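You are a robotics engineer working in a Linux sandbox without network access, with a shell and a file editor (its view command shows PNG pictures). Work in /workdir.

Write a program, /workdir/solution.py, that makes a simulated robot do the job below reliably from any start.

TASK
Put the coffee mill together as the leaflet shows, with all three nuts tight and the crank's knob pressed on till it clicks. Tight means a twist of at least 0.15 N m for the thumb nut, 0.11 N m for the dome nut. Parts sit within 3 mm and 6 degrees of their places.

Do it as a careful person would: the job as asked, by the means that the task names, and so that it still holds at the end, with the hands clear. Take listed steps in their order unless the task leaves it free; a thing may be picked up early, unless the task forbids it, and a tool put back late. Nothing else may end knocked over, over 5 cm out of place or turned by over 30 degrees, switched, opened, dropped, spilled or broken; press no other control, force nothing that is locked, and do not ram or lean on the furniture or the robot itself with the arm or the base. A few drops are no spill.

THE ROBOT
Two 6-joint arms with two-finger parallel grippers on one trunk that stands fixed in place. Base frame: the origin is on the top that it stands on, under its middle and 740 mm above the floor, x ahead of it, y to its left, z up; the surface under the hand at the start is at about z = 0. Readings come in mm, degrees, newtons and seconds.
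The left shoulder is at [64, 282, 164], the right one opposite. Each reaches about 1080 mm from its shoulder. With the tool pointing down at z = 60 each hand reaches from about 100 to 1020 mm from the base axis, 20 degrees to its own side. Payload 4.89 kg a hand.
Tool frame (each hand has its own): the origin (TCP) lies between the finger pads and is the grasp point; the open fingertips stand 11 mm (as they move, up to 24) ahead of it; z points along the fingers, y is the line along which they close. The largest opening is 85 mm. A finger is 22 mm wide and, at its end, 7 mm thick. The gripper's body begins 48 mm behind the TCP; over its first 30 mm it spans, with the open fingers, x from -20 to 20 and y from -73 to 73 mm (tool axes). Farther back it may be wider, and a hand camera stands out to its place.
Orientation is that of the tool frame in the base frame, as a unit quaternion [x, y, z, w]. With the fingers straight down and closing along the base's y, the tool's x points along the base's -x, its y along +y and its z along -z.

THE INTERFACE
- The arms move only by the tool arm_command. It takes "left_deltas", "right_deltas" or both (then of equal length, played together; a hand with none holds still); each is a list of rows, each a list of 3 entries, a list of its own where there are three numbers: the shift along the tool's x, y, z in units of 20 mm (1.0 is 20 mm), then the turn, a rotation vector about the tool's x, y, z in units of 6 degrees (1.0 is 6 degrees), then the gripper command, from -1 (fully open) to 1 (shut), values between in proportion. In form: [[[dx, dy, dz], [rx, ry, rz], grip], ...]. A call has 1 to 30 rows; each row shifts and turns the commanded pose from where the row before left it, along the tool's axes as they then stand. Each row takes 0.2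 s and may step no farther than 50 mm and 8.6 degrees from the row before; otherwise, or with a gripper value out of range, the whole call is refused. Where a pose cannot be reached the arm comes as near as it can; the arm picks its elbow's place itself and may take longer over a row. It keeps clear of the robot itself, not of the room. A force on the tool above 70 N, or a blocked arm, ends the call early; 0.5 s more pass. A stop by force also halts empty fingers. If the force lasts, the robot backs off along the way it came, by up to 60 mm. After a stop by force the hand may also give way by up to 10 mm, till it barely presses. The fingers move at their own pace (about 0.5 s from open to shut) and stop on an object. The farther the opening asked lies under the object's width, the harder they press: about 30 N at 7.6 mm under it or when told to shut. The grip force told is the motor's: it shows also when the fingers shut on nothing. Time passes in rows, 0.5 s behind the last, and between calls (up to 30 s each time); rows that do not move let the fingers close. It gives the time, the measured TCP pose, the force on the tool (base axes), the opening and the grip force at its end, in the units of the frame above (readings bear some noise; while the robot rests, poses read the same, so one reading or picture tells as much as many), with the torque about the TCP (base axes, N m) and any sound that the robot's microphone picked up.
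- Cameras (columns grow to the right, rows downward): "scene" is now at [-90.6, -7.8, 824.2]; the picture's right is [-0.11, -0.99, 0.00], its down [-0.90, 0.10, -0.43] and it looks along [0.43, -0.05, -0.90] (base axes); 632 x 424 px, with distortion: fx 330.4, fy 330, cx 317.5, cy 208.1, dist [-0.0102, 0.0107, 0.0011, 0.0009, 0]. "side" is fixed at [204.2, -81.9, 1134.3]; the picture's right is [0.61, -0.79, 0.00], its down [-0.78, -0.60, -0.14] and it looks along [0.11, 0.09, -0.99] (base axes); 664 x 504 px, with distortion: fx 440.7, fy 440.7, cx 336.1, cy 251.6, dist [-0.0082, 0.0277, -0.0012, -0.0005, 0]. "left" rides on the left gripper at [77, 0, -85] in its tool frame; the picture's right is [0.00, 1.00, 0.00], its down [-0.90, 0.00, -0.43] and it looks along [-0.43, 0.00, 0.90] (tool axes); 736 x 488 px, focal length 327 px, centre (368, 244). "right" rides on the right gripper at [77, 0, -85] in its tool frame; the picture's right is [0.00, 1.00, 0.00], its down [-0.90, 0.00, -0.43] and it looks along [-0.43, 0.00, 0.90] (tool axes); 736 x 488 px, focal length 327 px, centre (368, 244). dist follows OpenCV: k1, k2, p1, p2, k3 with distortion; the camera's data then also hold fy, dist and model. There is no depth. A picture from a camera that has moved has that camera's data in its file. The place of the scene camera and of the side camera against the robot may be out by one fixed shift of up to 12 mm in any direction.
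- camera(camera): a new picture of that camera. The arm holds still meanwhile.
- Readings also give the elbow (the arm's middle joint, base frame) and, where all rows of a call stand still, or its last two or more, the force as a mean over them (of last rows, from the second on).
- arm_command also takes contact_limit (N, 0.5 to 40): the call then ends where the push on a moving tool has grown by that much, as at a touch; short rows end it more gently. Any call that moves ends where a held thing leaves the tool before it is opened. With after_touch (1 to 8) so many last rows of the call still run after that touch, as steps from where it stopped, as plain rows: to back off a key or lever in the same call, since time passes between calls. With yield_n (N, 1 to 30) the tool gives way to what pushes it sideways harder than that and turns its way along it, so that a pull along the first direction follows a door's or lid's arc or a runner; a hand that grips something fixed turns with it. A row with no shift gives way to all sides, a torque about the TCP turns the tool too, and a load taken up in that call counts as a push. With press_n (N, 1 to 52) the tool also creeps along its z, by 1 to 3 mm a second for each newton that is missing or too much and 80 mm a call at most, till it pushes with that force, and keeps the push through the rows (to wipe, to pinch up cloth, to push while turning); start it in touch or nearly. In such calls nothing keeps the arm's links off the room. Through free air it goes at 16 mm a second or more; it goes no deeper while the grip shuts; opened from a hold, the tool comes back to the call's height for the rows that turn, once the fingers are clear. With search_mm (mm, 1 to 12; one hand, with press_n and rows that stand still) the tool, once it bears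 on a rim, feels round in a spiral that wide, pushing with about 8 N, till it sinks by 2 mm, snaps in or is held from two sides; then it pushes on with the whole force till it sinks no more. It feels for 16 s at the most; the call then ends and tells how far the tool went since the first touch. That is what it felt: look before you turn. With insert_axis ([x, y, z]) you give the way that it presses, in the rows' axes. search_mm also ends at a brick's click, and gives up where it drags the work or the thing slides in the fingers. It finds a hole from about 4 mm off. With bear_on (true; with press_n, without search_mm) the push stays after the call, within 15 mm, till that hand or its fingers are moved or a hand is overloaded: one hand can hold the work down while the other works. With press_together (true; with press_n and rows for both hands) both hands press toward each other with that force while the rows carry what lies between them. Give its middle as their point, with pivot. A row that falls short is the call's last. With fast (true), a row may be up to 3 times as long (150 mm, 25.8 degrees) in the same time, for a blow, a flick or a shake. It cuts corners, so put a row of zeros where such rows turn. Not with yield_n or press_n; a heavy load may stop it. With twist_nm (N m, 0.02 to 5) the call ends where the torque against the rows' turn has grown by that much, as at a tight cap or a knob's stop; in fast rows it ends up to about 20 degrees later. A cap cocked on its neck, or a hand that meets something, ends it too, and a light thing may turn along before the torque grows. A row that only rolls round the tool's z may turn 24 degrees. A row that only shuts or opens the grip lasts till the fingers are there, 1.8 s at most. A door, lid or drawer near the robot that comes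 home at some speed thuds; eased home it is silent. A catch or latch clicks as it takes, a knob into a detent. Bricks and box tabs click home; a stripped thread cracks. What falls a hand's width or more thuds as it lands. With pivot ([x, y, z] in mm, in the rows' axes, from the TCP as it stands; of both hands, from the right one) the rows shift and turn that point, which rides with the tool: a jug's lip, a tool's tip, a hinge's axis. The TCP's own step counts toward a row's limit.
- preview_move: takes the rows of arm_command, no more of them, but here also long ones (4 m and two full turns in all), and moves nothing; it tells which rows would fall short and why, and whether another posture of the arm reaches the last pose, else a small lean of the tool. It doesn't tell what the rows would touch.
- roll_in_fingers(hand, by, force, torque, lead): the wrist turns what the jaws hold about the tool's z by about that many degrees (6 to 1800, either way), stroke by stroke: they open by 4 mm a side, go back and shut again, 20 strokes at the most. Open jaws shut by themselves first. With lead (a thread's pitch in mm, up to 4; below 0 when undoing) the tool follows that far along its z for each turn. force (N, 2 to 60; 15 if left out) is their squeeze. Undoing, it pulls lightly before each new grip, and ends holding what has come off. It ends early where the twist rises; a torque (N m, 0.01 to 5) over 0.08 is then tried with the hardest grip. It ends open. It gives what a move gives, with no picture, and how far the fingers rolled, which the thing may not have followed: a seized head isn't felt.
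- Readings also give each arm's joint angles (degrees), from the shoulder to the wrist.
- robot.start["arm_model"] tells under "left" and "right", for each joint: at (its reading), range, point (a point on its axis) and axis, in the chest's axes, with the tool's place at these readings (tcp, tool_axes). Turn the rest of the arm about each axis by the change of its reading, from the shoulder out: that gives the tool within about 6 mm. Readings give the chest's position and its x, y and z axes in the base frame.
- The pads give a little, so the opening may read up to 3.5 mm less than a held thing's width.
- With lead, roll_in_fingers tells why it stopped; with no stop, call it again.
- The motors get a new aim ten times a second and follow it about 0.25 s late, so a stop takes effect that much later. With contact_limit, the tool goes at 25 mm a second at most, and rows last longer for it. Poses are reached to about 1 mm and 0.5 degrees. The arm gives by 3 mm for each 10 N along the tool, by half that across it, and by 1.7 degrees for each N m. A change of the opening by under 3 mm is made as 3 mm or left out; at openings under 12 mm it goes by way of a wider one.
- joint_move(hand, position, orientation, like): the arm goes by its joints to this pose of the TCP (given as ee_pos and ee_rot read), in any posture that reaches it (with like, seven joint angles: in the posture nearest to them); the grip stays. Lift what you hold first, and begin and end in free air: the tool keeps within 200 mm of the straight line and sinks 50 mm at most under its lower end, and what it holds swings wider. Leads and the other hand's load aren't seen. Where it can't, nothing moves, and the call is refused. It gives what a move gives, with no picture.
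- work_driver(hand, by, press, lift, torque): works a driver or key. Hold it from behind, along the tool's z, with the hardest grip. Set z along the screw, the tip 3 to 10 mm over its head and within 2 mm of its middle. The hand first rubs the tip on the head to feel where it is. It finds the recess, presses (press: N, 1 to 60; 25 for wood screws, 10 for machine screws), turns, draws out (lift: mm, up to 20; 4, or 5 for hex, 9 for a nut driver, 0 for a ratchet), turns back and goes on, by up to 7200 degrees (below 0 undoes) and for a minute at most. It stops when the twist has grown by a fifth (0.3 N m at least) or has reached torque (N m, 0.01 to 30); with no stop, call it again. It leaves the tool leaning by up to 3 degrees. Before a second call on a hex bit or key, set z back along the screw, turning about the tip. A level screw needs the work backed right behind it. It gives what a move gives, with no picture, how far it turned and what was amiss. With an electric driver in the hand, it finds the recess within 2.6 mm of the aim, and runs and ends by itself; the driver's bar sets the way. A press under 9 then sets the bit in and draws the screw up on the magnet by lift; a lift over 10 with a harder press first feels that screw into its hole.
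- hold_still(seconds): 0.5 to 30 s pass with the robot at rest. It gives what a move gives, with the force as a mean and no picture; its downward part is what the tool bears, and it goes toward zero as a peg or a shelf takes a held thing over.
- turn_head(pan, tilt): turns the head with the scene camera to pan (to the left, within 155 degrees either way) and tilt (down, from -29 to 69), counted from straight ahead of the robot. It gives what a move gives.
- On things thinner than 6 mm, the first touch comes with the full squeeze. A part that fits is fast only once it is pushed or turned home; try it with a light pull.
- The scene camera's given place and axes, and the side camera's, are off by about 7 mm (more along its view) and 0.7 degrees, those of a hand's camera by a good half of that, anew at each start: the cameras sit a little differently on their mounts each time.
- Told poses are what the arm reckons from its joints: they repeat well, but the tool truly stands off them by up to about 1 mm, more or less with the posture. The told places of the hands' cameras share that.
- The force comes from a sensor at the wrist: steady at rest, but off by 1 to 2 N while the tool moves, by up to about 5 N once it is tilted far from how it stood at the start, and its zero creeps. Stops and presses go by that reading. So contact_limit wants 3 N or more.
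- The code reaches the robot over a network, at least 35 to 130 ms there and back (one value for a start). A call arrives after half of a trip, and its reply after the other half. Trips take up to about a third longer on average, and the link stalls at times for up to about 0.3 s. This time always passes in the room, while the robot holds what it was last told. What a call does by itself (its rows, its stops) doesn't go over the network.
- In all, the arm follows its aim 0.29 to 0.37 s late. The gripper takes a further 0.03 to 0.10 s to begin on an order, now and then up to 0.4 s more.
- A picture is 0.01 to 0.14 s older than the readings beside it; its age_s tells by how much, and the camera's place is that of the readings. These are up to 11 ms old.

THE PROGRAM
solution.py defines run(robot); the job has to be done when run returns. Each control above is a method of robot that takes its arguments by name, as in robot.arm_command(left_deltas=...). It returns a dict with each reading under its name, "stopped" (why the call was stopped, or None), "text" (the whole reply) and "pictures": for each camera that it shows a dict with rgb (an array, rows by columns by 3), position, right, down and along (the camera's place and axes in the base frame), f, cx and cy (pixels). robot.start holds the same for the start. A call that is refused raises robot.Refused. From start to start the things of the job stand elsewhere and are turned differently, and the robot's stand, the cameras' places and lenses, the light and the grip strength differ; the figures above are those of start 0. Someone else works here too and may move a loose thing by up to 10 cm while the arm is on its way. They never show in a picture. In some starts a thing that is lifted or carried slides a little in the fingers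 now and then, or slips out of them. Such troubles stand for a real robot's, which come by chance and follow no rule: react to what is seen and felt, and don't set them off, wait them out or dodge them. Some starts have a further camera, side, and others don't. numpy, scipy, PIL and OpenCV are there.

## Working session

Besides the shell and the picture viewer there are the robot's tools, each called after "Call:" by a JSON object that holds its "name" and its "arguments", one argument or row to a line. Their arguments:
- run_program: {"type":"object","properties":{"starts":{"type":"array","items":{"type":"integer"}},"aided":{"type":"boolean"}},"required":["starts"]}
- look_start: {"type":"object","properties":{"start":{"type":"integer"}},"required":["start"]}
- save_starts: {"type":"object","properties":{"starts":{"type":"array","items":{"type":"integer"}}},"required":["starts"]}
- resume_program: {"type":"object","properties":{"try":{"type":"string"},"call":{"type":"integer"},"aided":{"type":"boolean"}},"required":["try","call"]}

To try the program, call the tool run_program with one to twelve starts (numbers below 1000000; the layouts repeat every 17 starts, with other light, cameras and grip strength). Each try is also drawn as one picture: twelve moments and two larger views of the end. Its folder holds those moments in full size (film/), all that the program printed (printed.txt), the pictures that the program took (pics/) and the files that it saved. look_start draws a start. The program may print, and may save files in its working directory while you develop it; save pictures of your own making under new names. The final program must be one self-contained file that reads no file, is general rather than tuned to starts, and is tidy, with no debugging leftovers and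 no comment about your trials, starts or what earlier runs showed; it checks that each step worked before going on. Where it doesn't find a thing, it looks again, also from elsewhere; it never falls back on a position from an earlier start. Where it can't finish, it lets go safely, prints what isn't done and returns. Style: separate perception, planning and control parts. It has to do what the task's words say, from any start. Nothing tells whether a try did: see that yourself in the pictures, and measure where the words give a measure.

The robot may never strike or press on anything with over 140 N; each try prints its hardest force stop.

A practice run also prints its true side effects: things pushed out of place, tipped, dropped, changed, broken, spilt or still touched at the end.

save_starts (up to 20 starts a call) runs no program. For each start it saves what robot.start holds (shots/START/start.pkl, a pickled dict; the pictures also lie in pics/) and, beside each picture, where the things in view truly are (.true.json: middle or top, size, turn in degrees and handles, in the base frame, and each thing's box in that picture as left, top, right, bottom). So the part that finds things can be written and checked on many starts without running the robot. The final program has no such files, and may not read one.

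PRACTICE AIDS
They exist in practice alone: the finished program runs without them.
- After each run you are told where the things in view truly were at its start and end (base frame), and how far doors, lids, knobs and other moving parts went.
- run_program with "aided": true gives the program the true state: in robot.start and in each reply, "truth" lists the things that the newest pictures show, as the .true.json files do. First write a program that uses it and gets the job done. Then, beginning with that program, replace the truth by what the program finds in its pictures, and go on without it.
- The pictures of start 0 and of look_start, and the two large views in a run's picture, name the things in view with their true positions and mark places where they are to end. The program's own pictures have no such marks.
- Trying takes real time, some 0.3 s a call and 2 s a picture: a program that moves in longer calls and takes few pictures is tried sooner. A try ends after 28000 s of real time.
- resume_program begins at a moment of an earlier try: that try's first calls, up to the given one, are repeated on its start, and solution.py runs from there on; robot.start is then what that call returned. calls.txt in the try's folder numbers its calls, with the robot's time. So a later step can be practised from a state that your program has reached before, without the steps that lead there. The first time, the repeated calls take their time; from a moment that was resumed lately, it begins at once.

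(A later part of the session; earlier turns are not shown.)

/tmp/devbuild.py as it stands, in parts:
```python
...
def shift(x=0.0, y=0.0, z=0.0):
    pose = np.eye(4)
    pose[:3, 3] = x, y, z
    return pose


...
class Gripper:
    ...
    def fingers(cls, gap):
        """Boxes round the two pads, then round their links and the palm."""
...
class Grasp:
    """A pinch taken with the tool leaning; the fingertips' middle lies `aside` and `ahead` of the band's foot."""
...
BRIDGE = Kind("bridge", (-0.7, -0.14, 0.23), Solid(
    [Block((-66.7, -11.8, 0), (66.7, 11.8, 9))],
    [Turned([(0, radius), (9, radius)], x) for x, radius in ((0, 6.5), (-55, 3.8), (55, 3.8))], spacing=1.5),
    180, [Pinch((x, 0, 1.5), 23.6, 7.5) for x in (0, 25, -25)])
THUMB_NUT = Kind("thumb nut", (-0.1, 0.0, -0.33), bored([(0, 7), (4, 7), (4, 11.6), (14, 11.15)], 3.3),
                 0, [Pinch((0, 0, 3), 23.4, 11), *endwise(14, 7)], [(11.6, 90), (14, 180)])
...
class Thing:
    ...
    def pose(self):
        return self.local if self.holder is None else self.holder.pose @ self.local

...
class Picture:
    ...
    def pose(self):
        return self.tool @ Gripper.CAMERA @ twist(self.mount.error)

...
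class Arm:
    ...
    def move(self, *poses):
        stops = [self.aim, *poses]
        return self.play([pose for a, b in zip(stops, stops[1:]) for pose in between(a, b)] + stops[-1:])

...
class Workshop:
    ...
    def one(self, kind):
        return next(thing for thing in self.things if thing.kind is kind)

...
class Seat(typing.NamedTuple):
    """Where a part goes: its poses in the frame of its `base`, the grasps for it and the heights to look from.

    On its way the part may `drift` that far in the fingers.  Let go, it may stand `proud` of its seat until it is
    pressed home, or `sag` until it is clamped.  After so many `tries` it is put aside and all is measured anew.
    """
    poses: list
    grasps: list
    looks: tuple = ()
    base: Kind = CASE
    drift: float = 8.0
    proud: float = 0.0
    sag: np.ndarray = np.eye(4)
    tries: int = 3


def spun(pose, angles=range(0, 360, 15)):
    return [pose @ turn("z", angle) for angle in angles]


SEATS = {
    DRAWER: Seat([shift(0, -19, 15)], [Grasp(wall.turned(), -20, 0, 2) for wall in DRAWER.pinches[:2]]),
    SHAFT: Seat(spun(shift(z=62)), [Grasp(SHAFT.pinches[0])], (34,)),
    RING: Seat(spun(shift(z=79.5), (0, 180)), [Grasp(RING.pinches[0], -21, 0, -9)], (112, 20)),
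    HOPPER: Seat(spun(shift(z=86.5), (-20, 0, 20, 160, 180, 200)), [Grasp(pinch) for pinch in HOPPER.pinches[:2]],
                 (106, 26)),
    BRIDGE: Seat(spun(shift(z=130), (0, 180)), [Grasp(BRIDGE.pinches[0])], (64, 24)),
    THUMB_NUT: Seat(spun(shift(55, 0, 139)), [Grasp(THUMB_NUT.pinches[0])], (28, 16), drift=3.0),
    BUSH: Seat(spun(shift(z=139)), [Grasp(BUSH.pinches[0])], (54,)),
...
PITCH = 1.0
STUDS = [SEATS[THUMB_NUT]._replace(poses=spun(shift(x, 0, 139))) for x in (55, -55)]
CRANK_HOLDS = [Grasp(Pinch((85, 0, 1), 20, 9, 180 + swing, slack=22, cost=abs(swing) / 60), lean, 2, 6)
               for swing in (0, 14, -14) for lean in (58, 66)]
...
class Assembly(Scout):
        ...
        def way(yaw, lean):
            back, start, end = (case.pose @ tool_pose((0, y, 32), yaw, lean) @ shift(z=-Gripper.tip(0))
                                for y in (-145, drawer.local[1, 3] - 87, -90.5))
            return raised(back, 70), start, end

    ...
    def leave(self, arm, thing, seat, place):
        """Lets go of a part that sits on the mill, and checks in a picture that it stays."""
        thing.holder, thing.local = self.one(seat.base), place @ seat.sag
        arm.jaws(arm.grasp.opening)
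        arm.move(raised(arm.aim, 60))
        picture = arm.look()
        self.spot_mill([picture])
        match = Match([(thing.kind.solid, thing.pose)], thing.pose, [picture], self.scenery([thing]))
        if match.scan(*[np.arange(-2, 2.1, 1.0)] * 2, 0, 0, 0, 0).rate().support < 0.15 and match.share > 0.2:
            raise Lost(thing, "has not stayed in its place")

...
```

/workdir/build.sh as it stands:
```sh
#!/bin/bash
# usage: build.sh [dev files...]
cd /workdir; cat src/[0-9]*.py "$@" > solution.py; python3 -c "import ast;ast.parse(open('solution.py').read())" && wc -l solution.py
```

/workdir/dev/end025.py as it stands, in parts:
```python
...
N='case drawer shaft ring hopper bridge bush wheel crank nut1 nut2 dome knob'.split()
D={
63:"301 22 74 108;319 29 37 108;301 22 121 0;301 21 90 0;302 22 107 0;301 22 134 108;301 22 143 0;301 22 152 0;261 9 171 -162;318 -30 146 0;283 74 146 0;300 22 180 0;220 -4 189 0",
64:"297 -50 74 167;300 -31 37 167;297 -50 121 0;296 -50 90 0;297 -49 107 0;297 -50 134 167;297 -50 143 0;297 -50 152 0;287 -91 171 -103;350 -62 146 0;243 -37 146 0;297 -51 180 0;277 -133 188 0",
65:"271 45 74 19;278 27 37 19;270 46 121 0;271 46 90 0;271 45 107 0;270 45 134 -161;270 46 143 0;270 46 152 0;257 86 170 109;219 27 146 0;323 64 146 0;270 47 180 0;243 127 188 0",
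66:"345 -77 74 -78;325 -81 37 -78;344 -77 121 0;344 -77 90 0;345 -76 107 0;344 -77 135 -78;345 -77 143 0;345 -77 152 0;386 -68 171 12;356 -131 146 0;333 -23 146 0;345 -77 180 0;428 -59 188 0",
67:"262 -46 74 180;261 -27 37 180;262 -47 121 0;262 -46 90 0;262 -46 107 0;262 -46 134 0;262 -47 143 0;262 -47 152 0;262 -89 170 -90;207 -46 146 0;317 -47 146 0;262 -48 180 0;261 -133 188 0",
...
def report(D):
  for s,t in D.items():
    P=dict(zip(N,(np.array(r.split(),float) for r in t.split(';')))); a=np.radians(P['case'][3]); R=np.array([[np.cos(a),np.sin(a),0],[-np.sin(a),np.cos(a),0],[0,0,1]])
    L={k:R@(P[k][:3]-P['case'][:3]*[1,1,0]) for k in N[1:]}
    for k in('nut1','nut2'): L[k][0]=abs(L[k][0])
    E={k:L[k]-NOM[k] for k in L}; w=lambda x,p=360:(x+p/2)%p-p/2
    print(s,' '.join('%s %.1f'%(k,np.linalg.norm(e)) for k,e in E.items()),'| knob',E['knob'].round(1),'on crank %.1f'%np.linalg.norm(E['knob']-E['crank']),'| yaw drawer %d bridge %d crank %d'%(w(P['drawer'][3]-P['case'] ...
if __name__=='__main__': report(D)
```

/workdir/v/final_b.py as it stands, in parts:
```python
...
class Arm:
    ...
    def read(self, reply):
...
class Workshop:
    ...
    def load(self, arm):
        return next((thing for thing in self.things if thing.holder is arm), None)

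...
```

```bash
cd /workdir
python3 - <<'EOF'
import json,glob
f=glob.glob('shots/3/pics/*.true.json')[0]; print(json.dumps(json.load(open(f))['things'][:3]))
exec(open('dev/end025.py').read().replace("if __name__=='__main__': report(D)",""))
for s,t in D.items():
    P=dict(zip(N,(np.array(r.split(),float) for r in t.split(';')))); a=np.radians(P['case'][3]); R=np.array([[np.cos(a),np.sin(a),0],[-np.sin(a),np.cos(a),0],[0,0,1]])
    L={k:R@(P[k][:3]-P['case'][:3]*[1,1,0]) for k in N[1:]}
    print(s,' '.join('%s(%.1f %.1f)'%(k,*L[k][:2]) for k in ('ring','shaft','bridge','bush','wheel','dome','knob')),P['knob'][2])
EOF
cat dev/hooks.py; ls runs/025_start70/pics | tail -24 | tr '\n' ' '
```

```text
[{"name": "coffee mill case", "centre": [346.0, 45.0, 74.0], "size": [132.0, 132.0, 148.0], "yaw": -99.0, "tilt": 0, "foot_top_z": [0.0, 148.0], "box": [322, 259, 408, 351]}, {"name": "grounds drawer", "centre": [192.0, 4.0, 23.0], "size": [104.0, 132.0, 45.0], "yaw": 178.0, "tilt": 0, "foot_top_z": [0.0, 45.0], "box": [319, 346, 387, 415]}, {"name": "burr shaft", "centre": [87.0, -37.0, 58.0], "size": [34.0, 34.0, 117.0], "yaw": -69.0, "tilt": 0, "foot_top_z": [0.0, 117.0], "box": [336, 427, 352, 443]}]
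63 ring(-1.0 0.3) shaft(0.0 0.0) bridge(0.0 0.0) bush(0.0 0.0) wheel(0.0 0.0) dome(0.3 1.0) knob(0.3 85.1) 189.0
64 ring(1.0 0.2) shaft(0.0 0.0) bridge(0.0 0.0) bush(0.0 0.0) wheel(0.0 0.0) dome(-0.2 1.0) knob(0.8 85.4) 188.0
65 ring(0.3 0.9) shaft(-0.6 1.3) bridge(-0.9 0.3) bush(-0.6 1.3) wheel(-0.6 1.3) dome(-0.3 2.2) knob(0.2 86.6) 188.0
66 ring(-0.2 -1.0) shaft(-0.2 -1.0) bridge(-0.2 -1.0) bush(0.0 0.0) wheel(0.0 0.0) dome(0.0 0.0) knob(-0.3 84.9) 188.0
67 ring(0.0 0.0) shaft(-0.0 1.0) bridge(0.0 0.0) bush(-0.0 1.0) wheel(-0.0 1.0) dome(-0.0 2.0) knob(1.0 87.0) 188.0
68 ring(0.0 0.0) shaft(-0.5 0.8) bridge(-0.5 0.8) bush(0.3 1.4) wheel(0.3 1.4) dome(-0.3 2.2) knob(0.5 87.4) 187.0
69 ring(-0.1 -1.0) shaft(0.0 0.0) bridge(-0.1 -1.0) bush(0.0 0.0) wheel(0.0 0.0) dome(0.0 0.0) knob(-1.5 85.2) 188.0
70 ring(-1.3 0.4) shaft(-0.5 0.9) bridge(-1.3 0.4) bush(-0.5 0.9) wheel(-0.9 1.8) dome(-0.9 1.8) knob(0.2 87.7) 187.0
71 ring(-0.0 -1.0) shaft(0.0 1.0) bridge(0.0 0.0) bush(0.0 1.0) wheel(0.0 1.0) dome(0.0 2.0) knob(1.5 87.0) 187.0
72 ring(0.0 0.0) shaft(-0.9 0.4) bridge(0.0 0.0) bush(-0.9 0.4) wheel(-0.9 0.4) dome(-0.5 1.3) knob(-1.3 86.4) 188.0
73 ring(-0.5 -0.9) shaft(0.0 0.0) bridge(-1.4 -0.3) bush(0.0 0.0) wheel(0.0 0.0) dome(-0.3 1.4) knob(0.4 86.1) 188.0
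74 ring(0.0 0.0) shaft(-0.9 0.3) bridge(0.0 0.0) bush(0.0 0.0) wheel(-0.9 0.3) dome(-0.6 1.3) knob(-0.7 87.0) 188.0


# ---------------------------------------------------------------- DEV ONLY
import pickle, time, base64, re, traceback
NAMES={'coffee mill case':CASE,'grounds drawer':DRAWER,'burr shaft':SHAFT,'ring burr':RING,'copper hopper':HOPPER,'mill bridge':BRIDGE,'nylon bush':BUSH,'setting wheel':WHEEL,'mill crank':CRANK,'thumb nut':THUMB_NUT,'dome nut':DOME_NUT,'crank knob':KNOB}
class Dev:
    calls=0; sup=[]; pics=0; events=[]; shop=None; t=0.0; lines=[]; last=None; truth=None; cpu=time.process_time()
def log(*a):
    s=' '.join(str(x) for x in a); open('log.txt','a').write(f'[{Dev.calls} {Dev.t:.0f}s] {s}\n')
def fmt(v,n=1): return '('+' '.join(f'{x:.{n}f}' for x in np.ravel(v))+')'
class Spy:
    def __init__(s,robot,start=None): s._r=robot; s.start=start or robot.start; s.Refused=robot.Refused
    def __getattr__(s,k):
        f=getattr(s._r,k)
        def call(**kw):
            r=f(**kw); Dev.calls+=1; Dev.t=r.get('time_s',Dev.t)
            if 'truth' in r and k=='camera': Dev.truth=r['truth']
            if k=='camera': log('camera',kw['camera']); return r
            if k=='preview_move': log('preview',r['text'][:150]); return r
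            h=kw.get('hand') or ('left' if 'left_deltas' in kw else 'right'); o={a:(fmt(b,2) if isinstance(b,list) else b) for a,b in kw.items() if 'deltas' not in a and a!='hand'}
            extra=[l for l in r['text'].split('\n') if l.strip() and not re.match(r'(time_s|left_|right_|chest|head pan|(left|right) joints allow|.*joints allow a turn)',l)]
            log(k[:4],h[0],len(kw.get(h+'_deltas',[])),o or '','pos',fmt(r[h+'_ee_pos']),'F',fmt(r[h+'_contact_force']),'M',fmt(r[h+'_moment'],2),'gap',r[h+'_finger_gap'],'|',' / '.join(extra)[:420])
            return r
        return call
def state(shop):
    hold=lambda t:None if t.holder is None else t.holder.hand if isinstance(t.holder,Arm) else t.holder.kind.name
    return [(t.kind.name,hold(t),t.local.copy()) for t in shop.things]
def restore_things(shop,st):
    K={k.name:k for k in KINDS}; shop.things=[Thing(K[n],l.copy()) for n,h,l in st]
    for t,(n,h,l) in zip(shop.things,st): t.holder=None if h is None else shop.one(K[h]) if h in K else shop.arms[HANDS.index(h)]
def checkpoint(shop,tag):
    d=dict(call=Dev.calls,things=state(shop),arms=[(a.aim,a.opening,a.mount.error,a.parking) for a in shop.arms],model={k:shop.robot.start[k] for k in('arm_model','chest position')},depth=shop.depth,fixed=cv2.imencode('.png',shop.fixed.astype(np.uint16))[1],extra={k:v for k,v in vars(shop).items() if isinstance(v,(int,float,bool,str,np.ndarray)) and k not in('fixed',)})
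    pickle.dump(d,open(f'ck_{tag}.pkl','wb')); log('CHECKPOINT',tag)
def resume(cls,robot,blob):
    d=pickle.loads(base64.b64decode(blob)); shop=cls(Spy(robot,{**robot.start,**d['model']})); restore_things(shop,d['things']); Dev.calls=d['call']
    for a,(aim,o,m,pk) in zip(shop.arms,d['arms']): a.aim,a.opening,a.mount.error,a.parking=aim,o,m,pk
    vars(shop).update(d['extra']); shop.fixed=cv2.imdecode(d['fixed'],-1).astype(np.float32); Dev.shop=shop; return shop
_look=Arm.look
def look(arm):
    flush(); p=_look(arm); Dev.last=(p,Dev.calls)
    Dev.events.append(dict(call=Dev.calls,hand=arm.hand,gap=p.gap,mount=arm.mount.error.copy(),before=state(Dev.shop),tools=[a.pose for a in Dev.shop.arms],middle=getattr(arm.grasp,'middle',None),truth=Dev.truth)); return p
Arm.look=look
def flush():
    if Dev.last is not None:
        Dev.events[-1].update(after=state(Dev.shop),mount=Dev.last[0].mount.error.copy()); Dev.last=None; pickle.dump(Dev.events,open('events.pkl','wb'))
_play=Arm.play
def play(arm,poses,**o): flush(); return _play(arm,poses,**o)
Arm.play=play
def _wrap_measure(name):
    f=getattr(Workshop,name)
    def g(shop,first,*a,**k):
        t=first if isinstance(first,Thing) else shop.load(first); before=t.local.copy(); Dev.sup=[]; r=f(shop,first,*a,**k)
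        d=untwist(t.local@inverse(before)); d[:3]=t.local[:3,3]-before[:3,3]
        log('   ',name,t.kind.name,round(r,1) if isinstance(r,float) else r,'change',fmt(d,2),'at',fmt(t.pose[:3,3]),'sup',*[f'{a:.2f}/{b:.2f}' for a,b in Dev.sup]); return r
    setattr(Workshop,name,g)
_rate=Match.rate
def rate(m): _rate(m); Dev.sup.append((m.support,m.share)); return m
Match.rate=rate
for _n in ('spot','gauge_gripped','gauge_carried'): _wrap_measure(_n)
def from_truth(truth):
    things=[]
    for t in truth:
        k=NAMES.get(t['name'])
        if k is None: continue
        x,y,_=t['centre']; P=flat_pose(x,y,t['yaw'])
        if k is CRANK: P=P@shift(-41.5)
        if k is KNOB: P=P@turn('z',180)
        if t['tilt']>45: P=P@shift(-k.solid.middle[2])@k.rests[1]
        things.append(Thing(k,P))
    return things
def _wrap_plan():
    f=Workshop.take
    def g(s,thing,p,**o):
        log('TAKE',thing.kind.name,f'{p.arm.hand} cost {p.cost:.1f} lean {np.degrees(np.arccos(np.clip(-p.grasp.tool[2,2],-1,1))):.0f} touch {p.grasp.touch:.1f} yaw {tool_yaw(p.source@p.grasp.tool):.0f}>{tool_yaw(p.goal@p.grasp.tool):.0f} from {fmt(p.source[:3,3],0)} to {fmt(p.goal[:3,3],0)} cpu {time.process_time()-Dev.cpu:.0f}'); return f(s,thing,p,**o)
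    Workshop.take=g
    h=Assembly.standoff
    def k(s,a,*p): r=h(s,a,*p); log('    STANDOFF',s.load(a).kind.name,round(r,1)); return r
    Assembly.standoff=k
_wrap_plan()
_sq=square_angle
def square_angle(*a):
    r=_sq(*a); log('    SQUARE',r); return r
_lv=Assembly.leave
def _leave(s,arm,t,*a):
    try: return _lv(s,arm,t,*a)
    finally: log('    LEAVE',t.kind.name,'sup',*[f'{a:.2f}/{b:.2f}' for a,b in Dev.sup[-3:]],)
Assembly.leave=_leave
550_left.json 550_left.png 552_left.json 552_left.png 557_left.json 557_left.png 560_left.json 560_left.png 563_left.json 563_left.png 566_left.json 566_left.png 568_left.json 568_left.png 570_left.json 570_left.png 574_left.json 574_left.png 576_left.json 576_left.png 581_left.json 581_left.png 583_left.json 583_left.png 
```

```bash
cd /workdir; python3 - <<'EOF'
def sub(f,a,b):
    s=open(f).read(); assert s.count(a)==1,(f,a,s.count(a)); open(f,'w').write(s.replace(a,b))
f='src/70_job.py'
sub(f,'''    On its way the part may `drift` that far in the fingers.  Let go, it may stand `proud` of its seat until it is
    pressed home, or `sag` until it is clamped.  After so many `tries` it is put aside and all is measured anew.
''','''    On its way the part may `drift` that far in the fingers.  Seated, it is drawn to one side of its play by the
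    shift `bias`.  Let go, it may stand `proud` of its seat until it is pressed home, or `sag` until it is clamped.
    After so many `tries` it is put aside and all is measured anew.
''')
sub(f,'''    drift: float = 8.0
''','''    drift: float = 8.0
    bias: tuple = ()
''')
sub(f,'''    BRIDGE: Seat(spun(shift(z=130), (0, 180)), [Grasp(BRIDGE.pinches[0])], (64, 24)),
''','''    # The crank's weight tilts the shaft as far as the bridge lets it, so the bridge is drawn the other way.
    BRIDGE: Seat(spun(shift(z=130), (0, 180)), [Grasp(BRIDGE.pinches[0])], (64, 24), bias=(0, -2, 0)),
''')
sub(f,'''STUDS = [SEATS[THUMB_NUT]._replace(poses=spun(shift(x, 0, 139))) for x in (55, -55)]
''','''# In this order, the first nut's turning drags the bridge toward its bias, not away from it.
STUDS = [SEATS[THUMB_NUT]._replace(poses=spun(shift(x, 0, 139))) for x in (-55, 55)]
''')
sub(f,'''        thing.holder, thing.local = self.one(seat.base), place @ seat.sag
''','''        thing.holder, thing.local = self.one(seat.base), place @ seat.sag
        if seat.bias:
            arm.move(shift(*thing.holder.pose[:3, :3] @ seat.bias) @ arm.aim)
''')
EOF
./build.sh dev/hooks.py dev/exp7.py; cat dev/allfake.sh; mkdir -p /tmp/fk; cp solution.py /tmp/devbuild.py; P=0 timeout 300 python3 dev/monte.py only 2
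```

```text
2616 solution.py
#!/bin/bash
cd /workdir; export OMP_NUM_THREADS=1
K=2 timeout 570 python3 dev/fake.py 9 10 11 12 13 14 15 16 > /tmp/o2.txt 2>&1 &
timeout 570 python3 dev/fake.py 0 1 2 3 4 5 6 7 8 > /tmp/o1.txt 2>&1; wait; cat /tmp/o1.txt /tmp/o2.txt | sed 's/The coffee mill is put together./ok/' | tr '\n' ' ' | sed -E 's/   cpu [0-9]+ /&\n/g; s/(t [0-9]+)\.[0-9]+/\1/g'
2 2 ok retries 0 41
```

Call:
{"name": "run_program", "arguments": {
  "starts": [67,68,70,71,65,74,72,73],
  "aided": false
}}

```text
start 67: the program ran to its end; ended at 1209 s after 479 calls; force stops 0; side effects: none; picture: runs/026_start67/film.png
truly, at the start (base frame, mm): coffee mill case middle [259.0, -28.0, 74.0], turned 84.0 degrees; grounds drawer middle [224.0, 290.0, 23.0], turned 104.0 degrees; burr shaft middle [456.0, 1.0, 58.0], turned -65.0 degrees; ring burr middle [282.0, -216.0, 10.0], turned 75.0 degrees; copper hopper middle [409.0, -165.0, 20.0], turned 159.0 degrees; mill bridge middle [368.0, 13.0, 5.0], turned -98.0 degrees; nylon bush middle [136.0, 71.0, 5.0], turned -170.0 degrees; setting wheel middle [280.0, -404.0, 4.0], turned -128.0 degrees; mill crank middle [311.0, 117.0, 13.0], turned 83.0 degrees; thumb nut middle [281.0, -139.0, 7.0], turned -91.0 degrees; thumb nut middle [381.0, 254.0, 7.0], turned -75.0 degrees; dome nut middle [180.0, -235.0, 10.0], turned 85.0 degrees; crank knob middle [517.0, -347.0, 15.0], turned 46.0 degrees; mill leaflet middle [622.0, 21.0, 133.0], turned -89.0 degrees; tap leaflet middle [434.0, -770.0, 133.0], turned -90.0 degrees
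truly, at the end (base frame, mm): coffee mill case middle [201.0, -21.0, 74.0], turned 81.0 degrees; grounds drawer middle [220.0, -25.0, 37.0], turned 81.0 degrees; burr shaft middle [201.0, -21.0, 121.0], turned -17.0 degrees; ring burr middle [201.0, -21.0, 90.0], turned 6.0 degrees; copper hopper middle [201.0, -21.0, 107.0], turned 118.0 degrees; mill bridge middle [202.0, -21.0, 134.0], turned -99.0 degrees; nylon bush middle [202.0, -21.0, 143.0], turned 140.0 degrees; setting wheel middle [202.0, -21.0, 152.0], turned -148.0 degrees; mill crank middle [160.0, -14.0, 171.0], turned 170.0 degrees; thumb nut middle [193.0, -76.0, 146.0], turned 76.0 degrees; thumb nut middle [210.0, 33.0, 146.0], turned 106.0 degrees; dome nut middle [201.0, -21.0, 180.0], turned -10.0 degrees; crank knob middle [117.0, -6.0, 188.0], turned -43.0 degrees; spacer sleeve middle [445.0, 485.0, 22.0], turned 90.0 degrees; espresso coffee pod middle [345.0, 433.0, 22.0], turned -64.0 degrees; espresso coffee pod middle [345.0, 515.0, 22.0], turned -81.0 degrees
Trying again: the drawer slipped out of the fingers.
Trying again: the case is no longer in its place.
Trying again: the drawer is not in the case.
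Trying again: the crank is no longer in its place.
Trying again: the knob slipped out of the fingers.
The coffee mill is put together.
t 1208.6 calls 479 cpu 213

start 68: the program ran to its end; ended at 1000 s after 373 calls; force stops 0; side effects: none; picture: runs/026_start68/film.png
truly, at the start (base frame, mm): coffee mill case middle [254.0, 8.0, 74.0], turned -93.0 degrees; grounds drawer middle [187.0, 174.0, 23.0], turned 173.0 degrees; burr shaft middle [227.0, -297.0, 58.0], turned -33.0 degrees; ring burr middle [193.0, -399.0, 10.0], turned -124.0 degrees; copper hopper middle [200.0, -177.0, 20.0], turned -120.0 degrees; mill bridge middle [290.0, 375.0, 5.0], turned -177.0 degrees; nylon bush middle [190.0, 358.0, 5.0], turned 119.0 degrees; setting wheel middle [355.0, -335.0, 4.0], turned -175.0 degrees; mill crank middle [131.0, 1.0, 13.0], turned 87.0 degrees; thumb nut middle [365.0, 263.0, 7.0], turned -144.0 degrees; thumb nut middle [314.0, 159.0, 7.0], turned -19.0 degrees; dome nut middle [369.0, -246.0, 10.0], turned 171.0 degrees; crank knob middle [324.0, -187.0, 15.0], turned 84.0 degrees; mill leaflet middle [561.0, 9.0, 133.0], turned -93.0 degrees; spacer sleeve middle [395.0, 535.0, 22.0], turned 90.0 degrees; espresso coffee pod middle [295.0, 483.0, 22.0], turned -64.0 degrees
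truly, at the end (base frame, mm): coffee mill case middle [343.0, 16.0, 74.0], turned -121.0 degrees; grounds drawer middle [326.0, 25.0, 37.0], turned -121.0 degrees; burr shaft middle [344.0, 16.0, 121.0], turned -127.0 degrees; ring burr middle [344.0, 15.0, 90.0], turned -65.0 degrees; copper hopper middle [344.0, 16.0, 107.0], turned -90.0 degrees; mill bridge middle [343.0, 16.0, 134.0], turned 59.0 degrees; nylon bush middle [344.0, 15.0, 143.0], turned 56.0 degrees; setting wheel middle [344.0, 15.0, 152.0], turned -164.0 degrees; mill crank middle [380.0, -6.0, 170.0], turned -31.0 degrees; thumb nut middle [315.0, -31.0, 146.0], turned -57.0 degrees; thumb nut middle [371.0, 63.0, 146.0], turned 121.0 degrees; dome nut middle [345.0, 15.0, 180.0], turned 121.0 degrees; crank knob middle [418.0, -29.0, 187.0], turned 62.0 degrees; spacer sleeve middle [395.0, 535.0, 22.0], turned 90.0 degrees; espresso coffee pod middle [295.0, 483.0, 22.0], turned -64.0 degrees; espresso coffee pod middle [295.0, 565.0, 22.0], turned -81.0 degrees
The coffee mill is put together.
t 1000.5 calls 373 cpu 151

start 70: the program ran to its end; ended at 1022 s after 365 calls; force stops 0; side effects: none; picture: runs/026_start70/film.png
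truly, at the start (base frame, mm): coffee mill case middle [412.0, -80.0, 74.0], turned -1.0 degrees; grounds drawer middle [198.0, 64.0, 23.0], turned -91.0 degrees; burr shaft middle [309.0, -155.0, 58.0], turned -165.0 degrees; ring burr middle [574.0, -364.0, 10.0], turned -31.0 degrees; copper hopper middle [435.0, -337.0, 20.0], turned 90.0 degrees; mill bridge middle [348.0, 159.0, 5.0], turned 76.0 degrees; nylon bush middle [92.0, 264.0, 5.0], turned -50.0 degrees; setting wheel middle [228.0, -307.0, 4.0], turned 133.0 degrees; mill crank middle [455.0, 246.0, 13.0], turned 106.0 degrees; thumb nut middle [207.0, -40.0, 7.0], turned -8.0 degrees; thumb nut middle [305.0, 352.0, 7.0], turned 164.0 degrees; dome nut middle [147.0, -190.0, 10.0], turned 40.0 degrees; crank knob middle [351.0, -244.0, 15.0], turned 84.0 degrees; mill leaflet middle [618.0, -22.0, 133.0], turned -87.0 degrees; tap leaflet middle [434.0, -770.0, 133.0], turned -90.0 degrees
truly, at the end (base frame, mm): coffee mill case middle [341.0, -23.0, 74.0], turned -124.0 degrees; grounds drawer middle [324.0, -12.0, 37.0], turned -124.0 degrees; burr shaft middle [340.0, -23.0, 121.0], turned -41.0 degrees; ring burr middle [340.0, -23.0, 90.0], turned 52.0 degrees; copper hopper middle [339.0, -23.0, 107.0], turned 59.0 degrees; mill bridge middle [339.0, -23.0, 134.0], turned 56.0 degrees; nylon bush middle [340.0, -23.0, 143.0], turned -34.0 degrees; setting wheel middle [340.0, -23.0, 152.0], turned 58.0 degrees; mill crank middle [375.0, -46.0, 171.0], turned -34.0 degrees; thumb nut middle [371.0, 23.0, 146.0], turned 126.0 degrees; thumb nut middle [310.0, -68.0, 146.0], turned -95.0 degrees; dome nut middle [340.0, -23.0, 180.0], turned 42.0 degrees; crank knob middle [411.0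, -70.0, 189.0], turned -21.0 degrees; spacer sleeve middle [445.0, 485.0, 22.0], turned 90.0 degrees; espresso coffee pod middle [345.0, 433.0, 22.0], turned -64.0 degrees; espresso coffee pod middle [345.0, 515.0, 22.0], turned -81.0 degrees
Trying again: the hopper is no longer in its place.
The coffee mill is put together.
t 1021.6 calls 365 cpu 158

start 71: the program ran to its end; ended at 991 s after 391 calls; force stops 0; side effects: none; picture: runs/026_start71/film.png
truly, at the start (base frame, mm): coffee mill case middle [346.0, 45.0, 74.0], turned -99.0 degrees; grounds drawer middle [192.0, 4.0, 23.0], turned 178.0 degrees; burr shaft middle [87.0, -37.0, 58.0], turned -69.0 degrees; ring burr middle [418.0, 175.0, 10.0], turned -77.0 degrees; copper hopper middle [435.0, -94.0, 20.0], turned -91.0 degrees; mill bridge middle [426.0, 444.0, 5.0], turned 3.0 degrees; nylon bush middle [202.0, 153.0, 5.0], turned -90.0 degrees; setting wheel middle [335.0, -199.0, 4.0], turned 146.0 degrees; mill crank middle [168.0, 252.0, 13.0], turned 173.0 degrees; thumb nut middle [377.0, 382.0, 7.0], turned 9.0 degrees; thumb nut middle [300.0, 209.0, 7.0], turned 30.0 degrees; dome nut middle [457.0, -181.0, 10.0], turned -179.0 degrees; crank knob middle [186.0, -221.0, 15.0], turned 17.0 degrees; mill leaflet middle [623.0, 61.0, 133.0], turned -88.0 degrees; spacer sleeve middle [445.0, 585.0, 22.0], turned 90.0 degrees; espresso coffee pod middle [345.0, 533.0, 22.0], turned -64.0 degrees
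truly, at the end (base frame, mm): coffee mill case middle [353.0, 47.0, 74.0], turned -97.0 degrees; grounds drawer middle [334.0, 50.0, 37.0], turned -97.0 degrees; burr shaft middle [354.0, 47.0, 121.0], turned 77.0 degrees; ring burr middle [354.0, 47.0, 90.0], turned -99.0 degrees; copper hopper middle [354.0, 47.0, 107.0], turned -78.0 degrees; mill bridge middle [353.0, 46.0, 134.0], turned -97.0 degrees; nylon bush middle [354.0, 47.0, 143.0], turned -116.0 degrees; setting wheel middle [354.0, 47.0, 152.0], turned 138.0 degrees; mill crank middle [396.0, 42.0, 170.0], turned -6.0 degrees; thumb nut middle [347.0, -8.0, 146.0], turned 132.0 degrees; thumb nut middle [360.0, 102.0, 146.0], turned -118.0 degrees; dome nut middle [355.0, 47.0, 180.0], turned 76.0 degrees; crank knob middle [439.0, 37.0, 188.0], turned -134.0 degrees; tap leaflet middle [434.0, -670.0, 133.0], turned -90.0 degrees; espresso coffee pod middle [345.0, 533.0, 22.0], turned -64.0 degrees; spacer sleeve middle [445.0, 585.0, 22.0], turned 90.0 degrees
Trying again: the bush is no longer in its place.
Trying again: the crank is not as it seemed: the fingers closed to 18.9 mm on it.
The coffee mill is put together.
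t 991.1 calls 391 cpu 185

start 65: the program ran to its end; ended at 1012 s after 357 calls; force stops 0; side effects: none; picture: runs/026_start65/film.png
truly, at the start (base frame, mm): coffee mill case middle [274.0, 35.0, 74.0], turned 6.0 degrees; grounds drawer middle [333.0, 229.0, 23.0], turned 104.0 degrees; burr shaft middle [400.0, -136.0, 58.0], turned 42.0 degrees; ring burr middle [136.0, -13.0, 10.0], turned -62.0 degrees; copper hopper middle [532.0, -378.0, 20.0], turned -23.0 degrees; mill bridge middle [515.0, 275.0, 5.0], turned 170.0 degrees; nylon bush middle [490.0, 194.0, 5.0], turned 73.0 degrees; setting wheel middle [344.0, -327.0, 4.0], turned 69.0 degrees; mill crank middle [435.0, 91.0, 13.0], turned 82.0 degrees; thumb nut middle [145.0, 261.0, 7.0], turned -55.0 degrees; thumb nut middle [225.0, 155.0, 7.0], turned -15.0 degrees; dome nut middle [414.0, -218.0, 10.0], turned 96.0 degrees; crank knob middle [219.0, -262.0, 15.0], turned 17.0 degrees; mill leaflet middle [632.0, -20.0, 133.0], turned -90.0 degrees; spacer sleeve middle [445.0, 535.0, 22.0], turned 90.0 degrees; espresso coffee pod middle [345.0, 483.0, 22.0], turned -64.0 degrees
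truly, at the end (base frame, mm): coffee mill case middle [275.0, 36.0, 74.0], turned 12.0 degrees; grounds drawer middle [279.0, 17.0, 37.0], turned 12.0 degrees; burr shaft middle [275.0, 36.0, 121.0], turned 96.0 degrees; ring burr middle [276.0, 36.0, 90.0], turned 27.0 degrees; copper hopper middle [276.0, 36.0, 107.0], turned -61.0 degrees; mill bridge middle [276.0, 36.0, 134.0], turned -168.0 degrees; nylon bush middle [276.0, 36.0, 143.0], turned 27.0 degrees; setting wheel middle [275.0, 36.0, 152.0], turned 63.0 degrees; mill crank middle [266.0, 77.0, 171.0], turned 103.0 degrees; thumb nut middle [329.0, 48.0, 146.0], turned 171.0 degrees; thumb nut middle [222.0, 24.0, 146.0], turned 176.0 degrees; dome nut middle [275.0, 37.0, 180.0], turned -32.0 degrees; crank knob middle [256.0, 120.0, 188.0], turned -143.0 degrees; espresso coffee pod middle [345.0, 483.0, 22.0], turned -64.0 degrees; spacer sleeve middle [445.0, 535.0, 22.0], turned 90.0 degrees; espresso coffee pod middle [345.0, 565.0, 22.0], turned -81.0 degrees
The coffee mill is put together.
t 1012.1 calls 357 cpu 152

start 74: the program ran to its end; ended at 1032 s after 392 calls; force stops 0; side effects: none; picture: runs/026_start74/film.png
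truly, at the start (base frame, mm): coffee mill case middle [405.0, 19.0, 74.0], turned -75.0 degrees; grounds drawer middle [169.0, 88.0, 23.0], turned -85.0 degrees; burr shaft middle [465.0, -112.0, 58.0], turned -128.0 degrees; ring burr middle [538.0, -253.0, 10.0], turned -92.0 degrees; copper hopper middle [100.0, -198.0, 20.0], turned -132.0 degrees; mill bridge middle [485.0, 332.0, 5.0], turned -31.0 degrees; nylon bush middle [226.0, 264.0, 5.0], turned -117.0 degrees; setting wheel middle [163.0, -13.0, 4.0], turned -104.0 degrees; mill crank middle [429.0, 181.0, 13.0], turned -96.0 degrees; thumb nut middle [328.0, 147.0, 7.0], turned -72.0 degrees; thumb nut middle [211.0, 402.0, 7.0], turned 88.0 degrees; dome nut middle [278.0, -127.0, 10.0], turned 102.0 degrees; crank knob middle [442.0, -326.0, 15.0], turned -3.0 degrees; mill leaflet middle [616.0, 48.0, 133.0], turned -89.0 degrees
truly, at the end (base frame, mm): coffee mill case middle [409.0, 19.0, 74.0], turned -78.0 degrees; grounds drawer middle [391.0, 14.0, 37.0], turned -78.0 degrees; burr shaft middle [409.0, 18.0, 121.0], turned -174.0 degrees; ring burr middle [409.0, 18.0, 90.0], turned -20.0 degrees; copper hopper middle [408.0, 18.0, 107.0], turned 161.0 degrees; mill bridge middle [409.0, 18.0, 134.0], turned -78.0 degrees; nylon bush middle [409.0, 18.0, 143.0], turned -154.0 degrees; setting wheel middle [409.0, 18.0, 152.0], turned -97.0 degrees; mill crank middle [450.0, 27.0, 171.0], turned 12.0 degrees; thumb nut middle [398.0, 72.0, 146.0], turned 132.0 degrees; thumb nut middle [421.0, -35.0, 146.0], turned 178.0 degrees; dome nut middle [410.0, 18.0, 180.0], turned -140.0 degrees; crank knob middle [493.0, 36.0, 189.0], turned -72.0 degrees; espresso coffee pod middle [345.0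, 483.0, 22.0], turned -64.0 degrees; spacer sleeve middle [445.0, 535.0, 22.0], turned 90.0 degrees; espresso coffee pod middle [345.0, 565.0, 22.0], turned -81.0 degrees
Trying again: the hopper slipped out of the fingers.
Trying again: the thumb nut has slid in the fingers.
Trying again: the setting wheel slipped out of the fingers.
Trying again: the setting wheel slipped out of the fingers.
The coffee mill is put together.
t 1031.9 calls 392 cpu 167

start 72: the program ran to its end; ended at 1003 s after 371 calls; force stops 0; side effects: none; picture: runs/026_start72/film.png
truly, at the start (base frame, mm): coffee mill case middle [238.0, -101.0, 74.0], turned 112.0 degrees; grounds drawer middle [219.0, 95.0, 23.0], turned 47.0 degrees; burr shaft middle [179.0, -291.0, 58.0], turned 180.0 degrees; ring burr middle [492.0, -488.0, 10.0], turned 178.0 degrees; copper hopper middle [420.0, -223.0, 20.0], turned -83.0 degrees; mill bridge middle [480.0, -42.0, 5.0], turned 82.0 degrees; nylon bush middle [429.0, 200.0, 5.0], turned 142.0 degrees; setting wheel middle [388.0, -415.0, 4.0], turned 124.0 degrees; mill crank middle [409.0, 257.0, 13.0], turned 8.0 degrees; thumb nut middle [206.0, 284.0, 7.0], turned 17.0 degrees; thumb nut middle [485.0, 119.0, 7.0], turned 73.0 degrees; dome nut middle [394.0, -23.0, 10.0], turned 7.0 degrees; crank knob middle [346.0, -494.0, 15.0], turned 37.0 degrees; mill leaflet middle [627.0, -124.0, 133.0], turned -90.0 degrees
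truly, at the end (base frame, mm): coffee mill case middle [220.0, -106.0, 74.0], turned 122.0 degrees; grounds drawer middle [237.0, -96.0, 37.0], turned 122.0 degrees; burr shaft middle [220.0, -106.0, 121.0], turned 26.0 degrees; ring burr middle [220.0, -106.0, 90.0], turned -104.0 degrees; copper hopper middle [220.0, -105.0, 107.0], turned -10.0 degrees; mill bridge middle [220.0, -105.0, 134.0], turned 122.0 degrees; nylon bush middle [220.0, -106.0, 143.0], turned 54.0 degrees; setting wheel middle [220.0, -106.0, 152.0], turned -115.0 degrees; mill crank middle [185.0, -128.0, 171.0], turned -148.0 degrees; thumb nut middle [191.0, -59.0, 146.0], turned 137.0 degrees; thumb nut middle [249.0, -153.0, 146.0], turned 154.0 degrees; dome nut middle [219.0, -106.0, 180.0], turned 45.0 degrees; crank knob middle [148.0, -152.0, 188.0], turned -109.0 degrees; spacer sleeve middle [445.0, 435.0, 22.0], turned 90.0 degrees; espresso coffee pod middle [345.0, 465.0, 22.0], turned -81.0 degrees; espresso coffee pod middle [345.0, 383.0, 22.0], turned -64.0 degrees
The coffee mill is put together.
t 1003.2 calls 371 cpu 157

start 73: the program ran to its end; ended at 1829 s after 697 calls; force stops 0; side effects: none; picture: runs/026_start73/film.png
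truly, at the start (base frame, mm): coffee mill case middle [346.0, -7.0, 74.0], turned 57.0 degrees; grounds drawer middle [81.0, 187.0, 23.0], turned 47.0 degrees; burr shaft middle [399.0, -381.0, 58.0], turned -173.0 degrees; ring burr middle [234.0, -341.0, 10.0], turned -92.0 degrees; copper hopper middle [386.0, -177.0, 20.0], turned -77.0 degrees; mill bridge middle [496.0, 264.0, 5.0], turned 63.0 degrees; nylon bush middle [374.0, 123.0, 5.0], turned 12.0 degrees; setting wheel middle [198.0, -75.0, 4.0], turned -136.0 degrees; mill crank middle [321.0, 233.0, 13.0], turned 74.0 degrees; thumb nut middle [472.0, 50.0, 7.0], turned 27.0 degrees; thumb nut middle [223.0, 10.0, 7.0], turned 89.0 degrees; dome nut middle [224.0, -160.0, 10.0], turned 116.0 degrees; crank knob middle [478.0, -320.0, 15.0], turned 117.0 degrees; mill leaflet middle [619.0, -90.0, 133.0], turned -90.0 degrees
truly, at the end (base frame, mm): coffee mill case middle [337.0, 0.0, 74.0], turned 32.0 degrees; grounds drawer middle [348.0, -17.0, 37.0], turned 32.0 degrees; burr shaft middle [337.0, 0.0, 121.0], turned -66.0 degrees; ring burr middle [337.0, -1.0, 90.0], turned -91.0 degrees; copper hopper middle [337.0, -1.0, 107.0], turned -56.0 degrees; mill bridge middle [338.0, -1.0, 134.0], turned 32.0 degrees; nylon bush middle [337.0, 0.0, 143.0], turned -28.0 degrees; setting wheel middle [337.0, 0.0, 152.0], turned -148.0 degrees; mill crank middle [316.0, 36.0, 171.0], turned 121.0 degrees; thumb nut middle [384.0, 29.0, 146.0], turned -122.0 degrees; thumb nut middle [290.0, -29.0, 146.0], turned 178.0 degrees; dome nut middle [337.0, 0.0, 180.0], turned 165.0 degrees; crank knob middle [294.0, 73.0, 189.0], turned 138.0 degrees; spacer sleeve middle [445.0, 435.0, 22.0],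 turned 90.0 degrees; espresso coffee pod middle [345.0, 465.0, 22.0], turned -81.0 degrees; espresso coffee pod middle [345.0, 383.0, 22.0], turned -64.0 degrees
Trying again: the thumb nut slipped out of the fingers.
Trying again: the dome nut slipped out of the fingers.
Trying again: the dome nut does not catch on its thread.
Trying again: the dome nut has slid in the fingers.
Trying again: the dome nut is not as it seemed: the fingers closed to 19.5 mm on it.
Trying again: the dome nut does not catch on its thread.
Trying again: the dome nut is not as it seemed: the fingers closed to 19.5 mm on it.
Trying again: the dome nut is not as it seemed: the fingers closed to 19.9 mm on it.
The coffee mill is put together.
t 1828.9 calls 697 cpu 275
```

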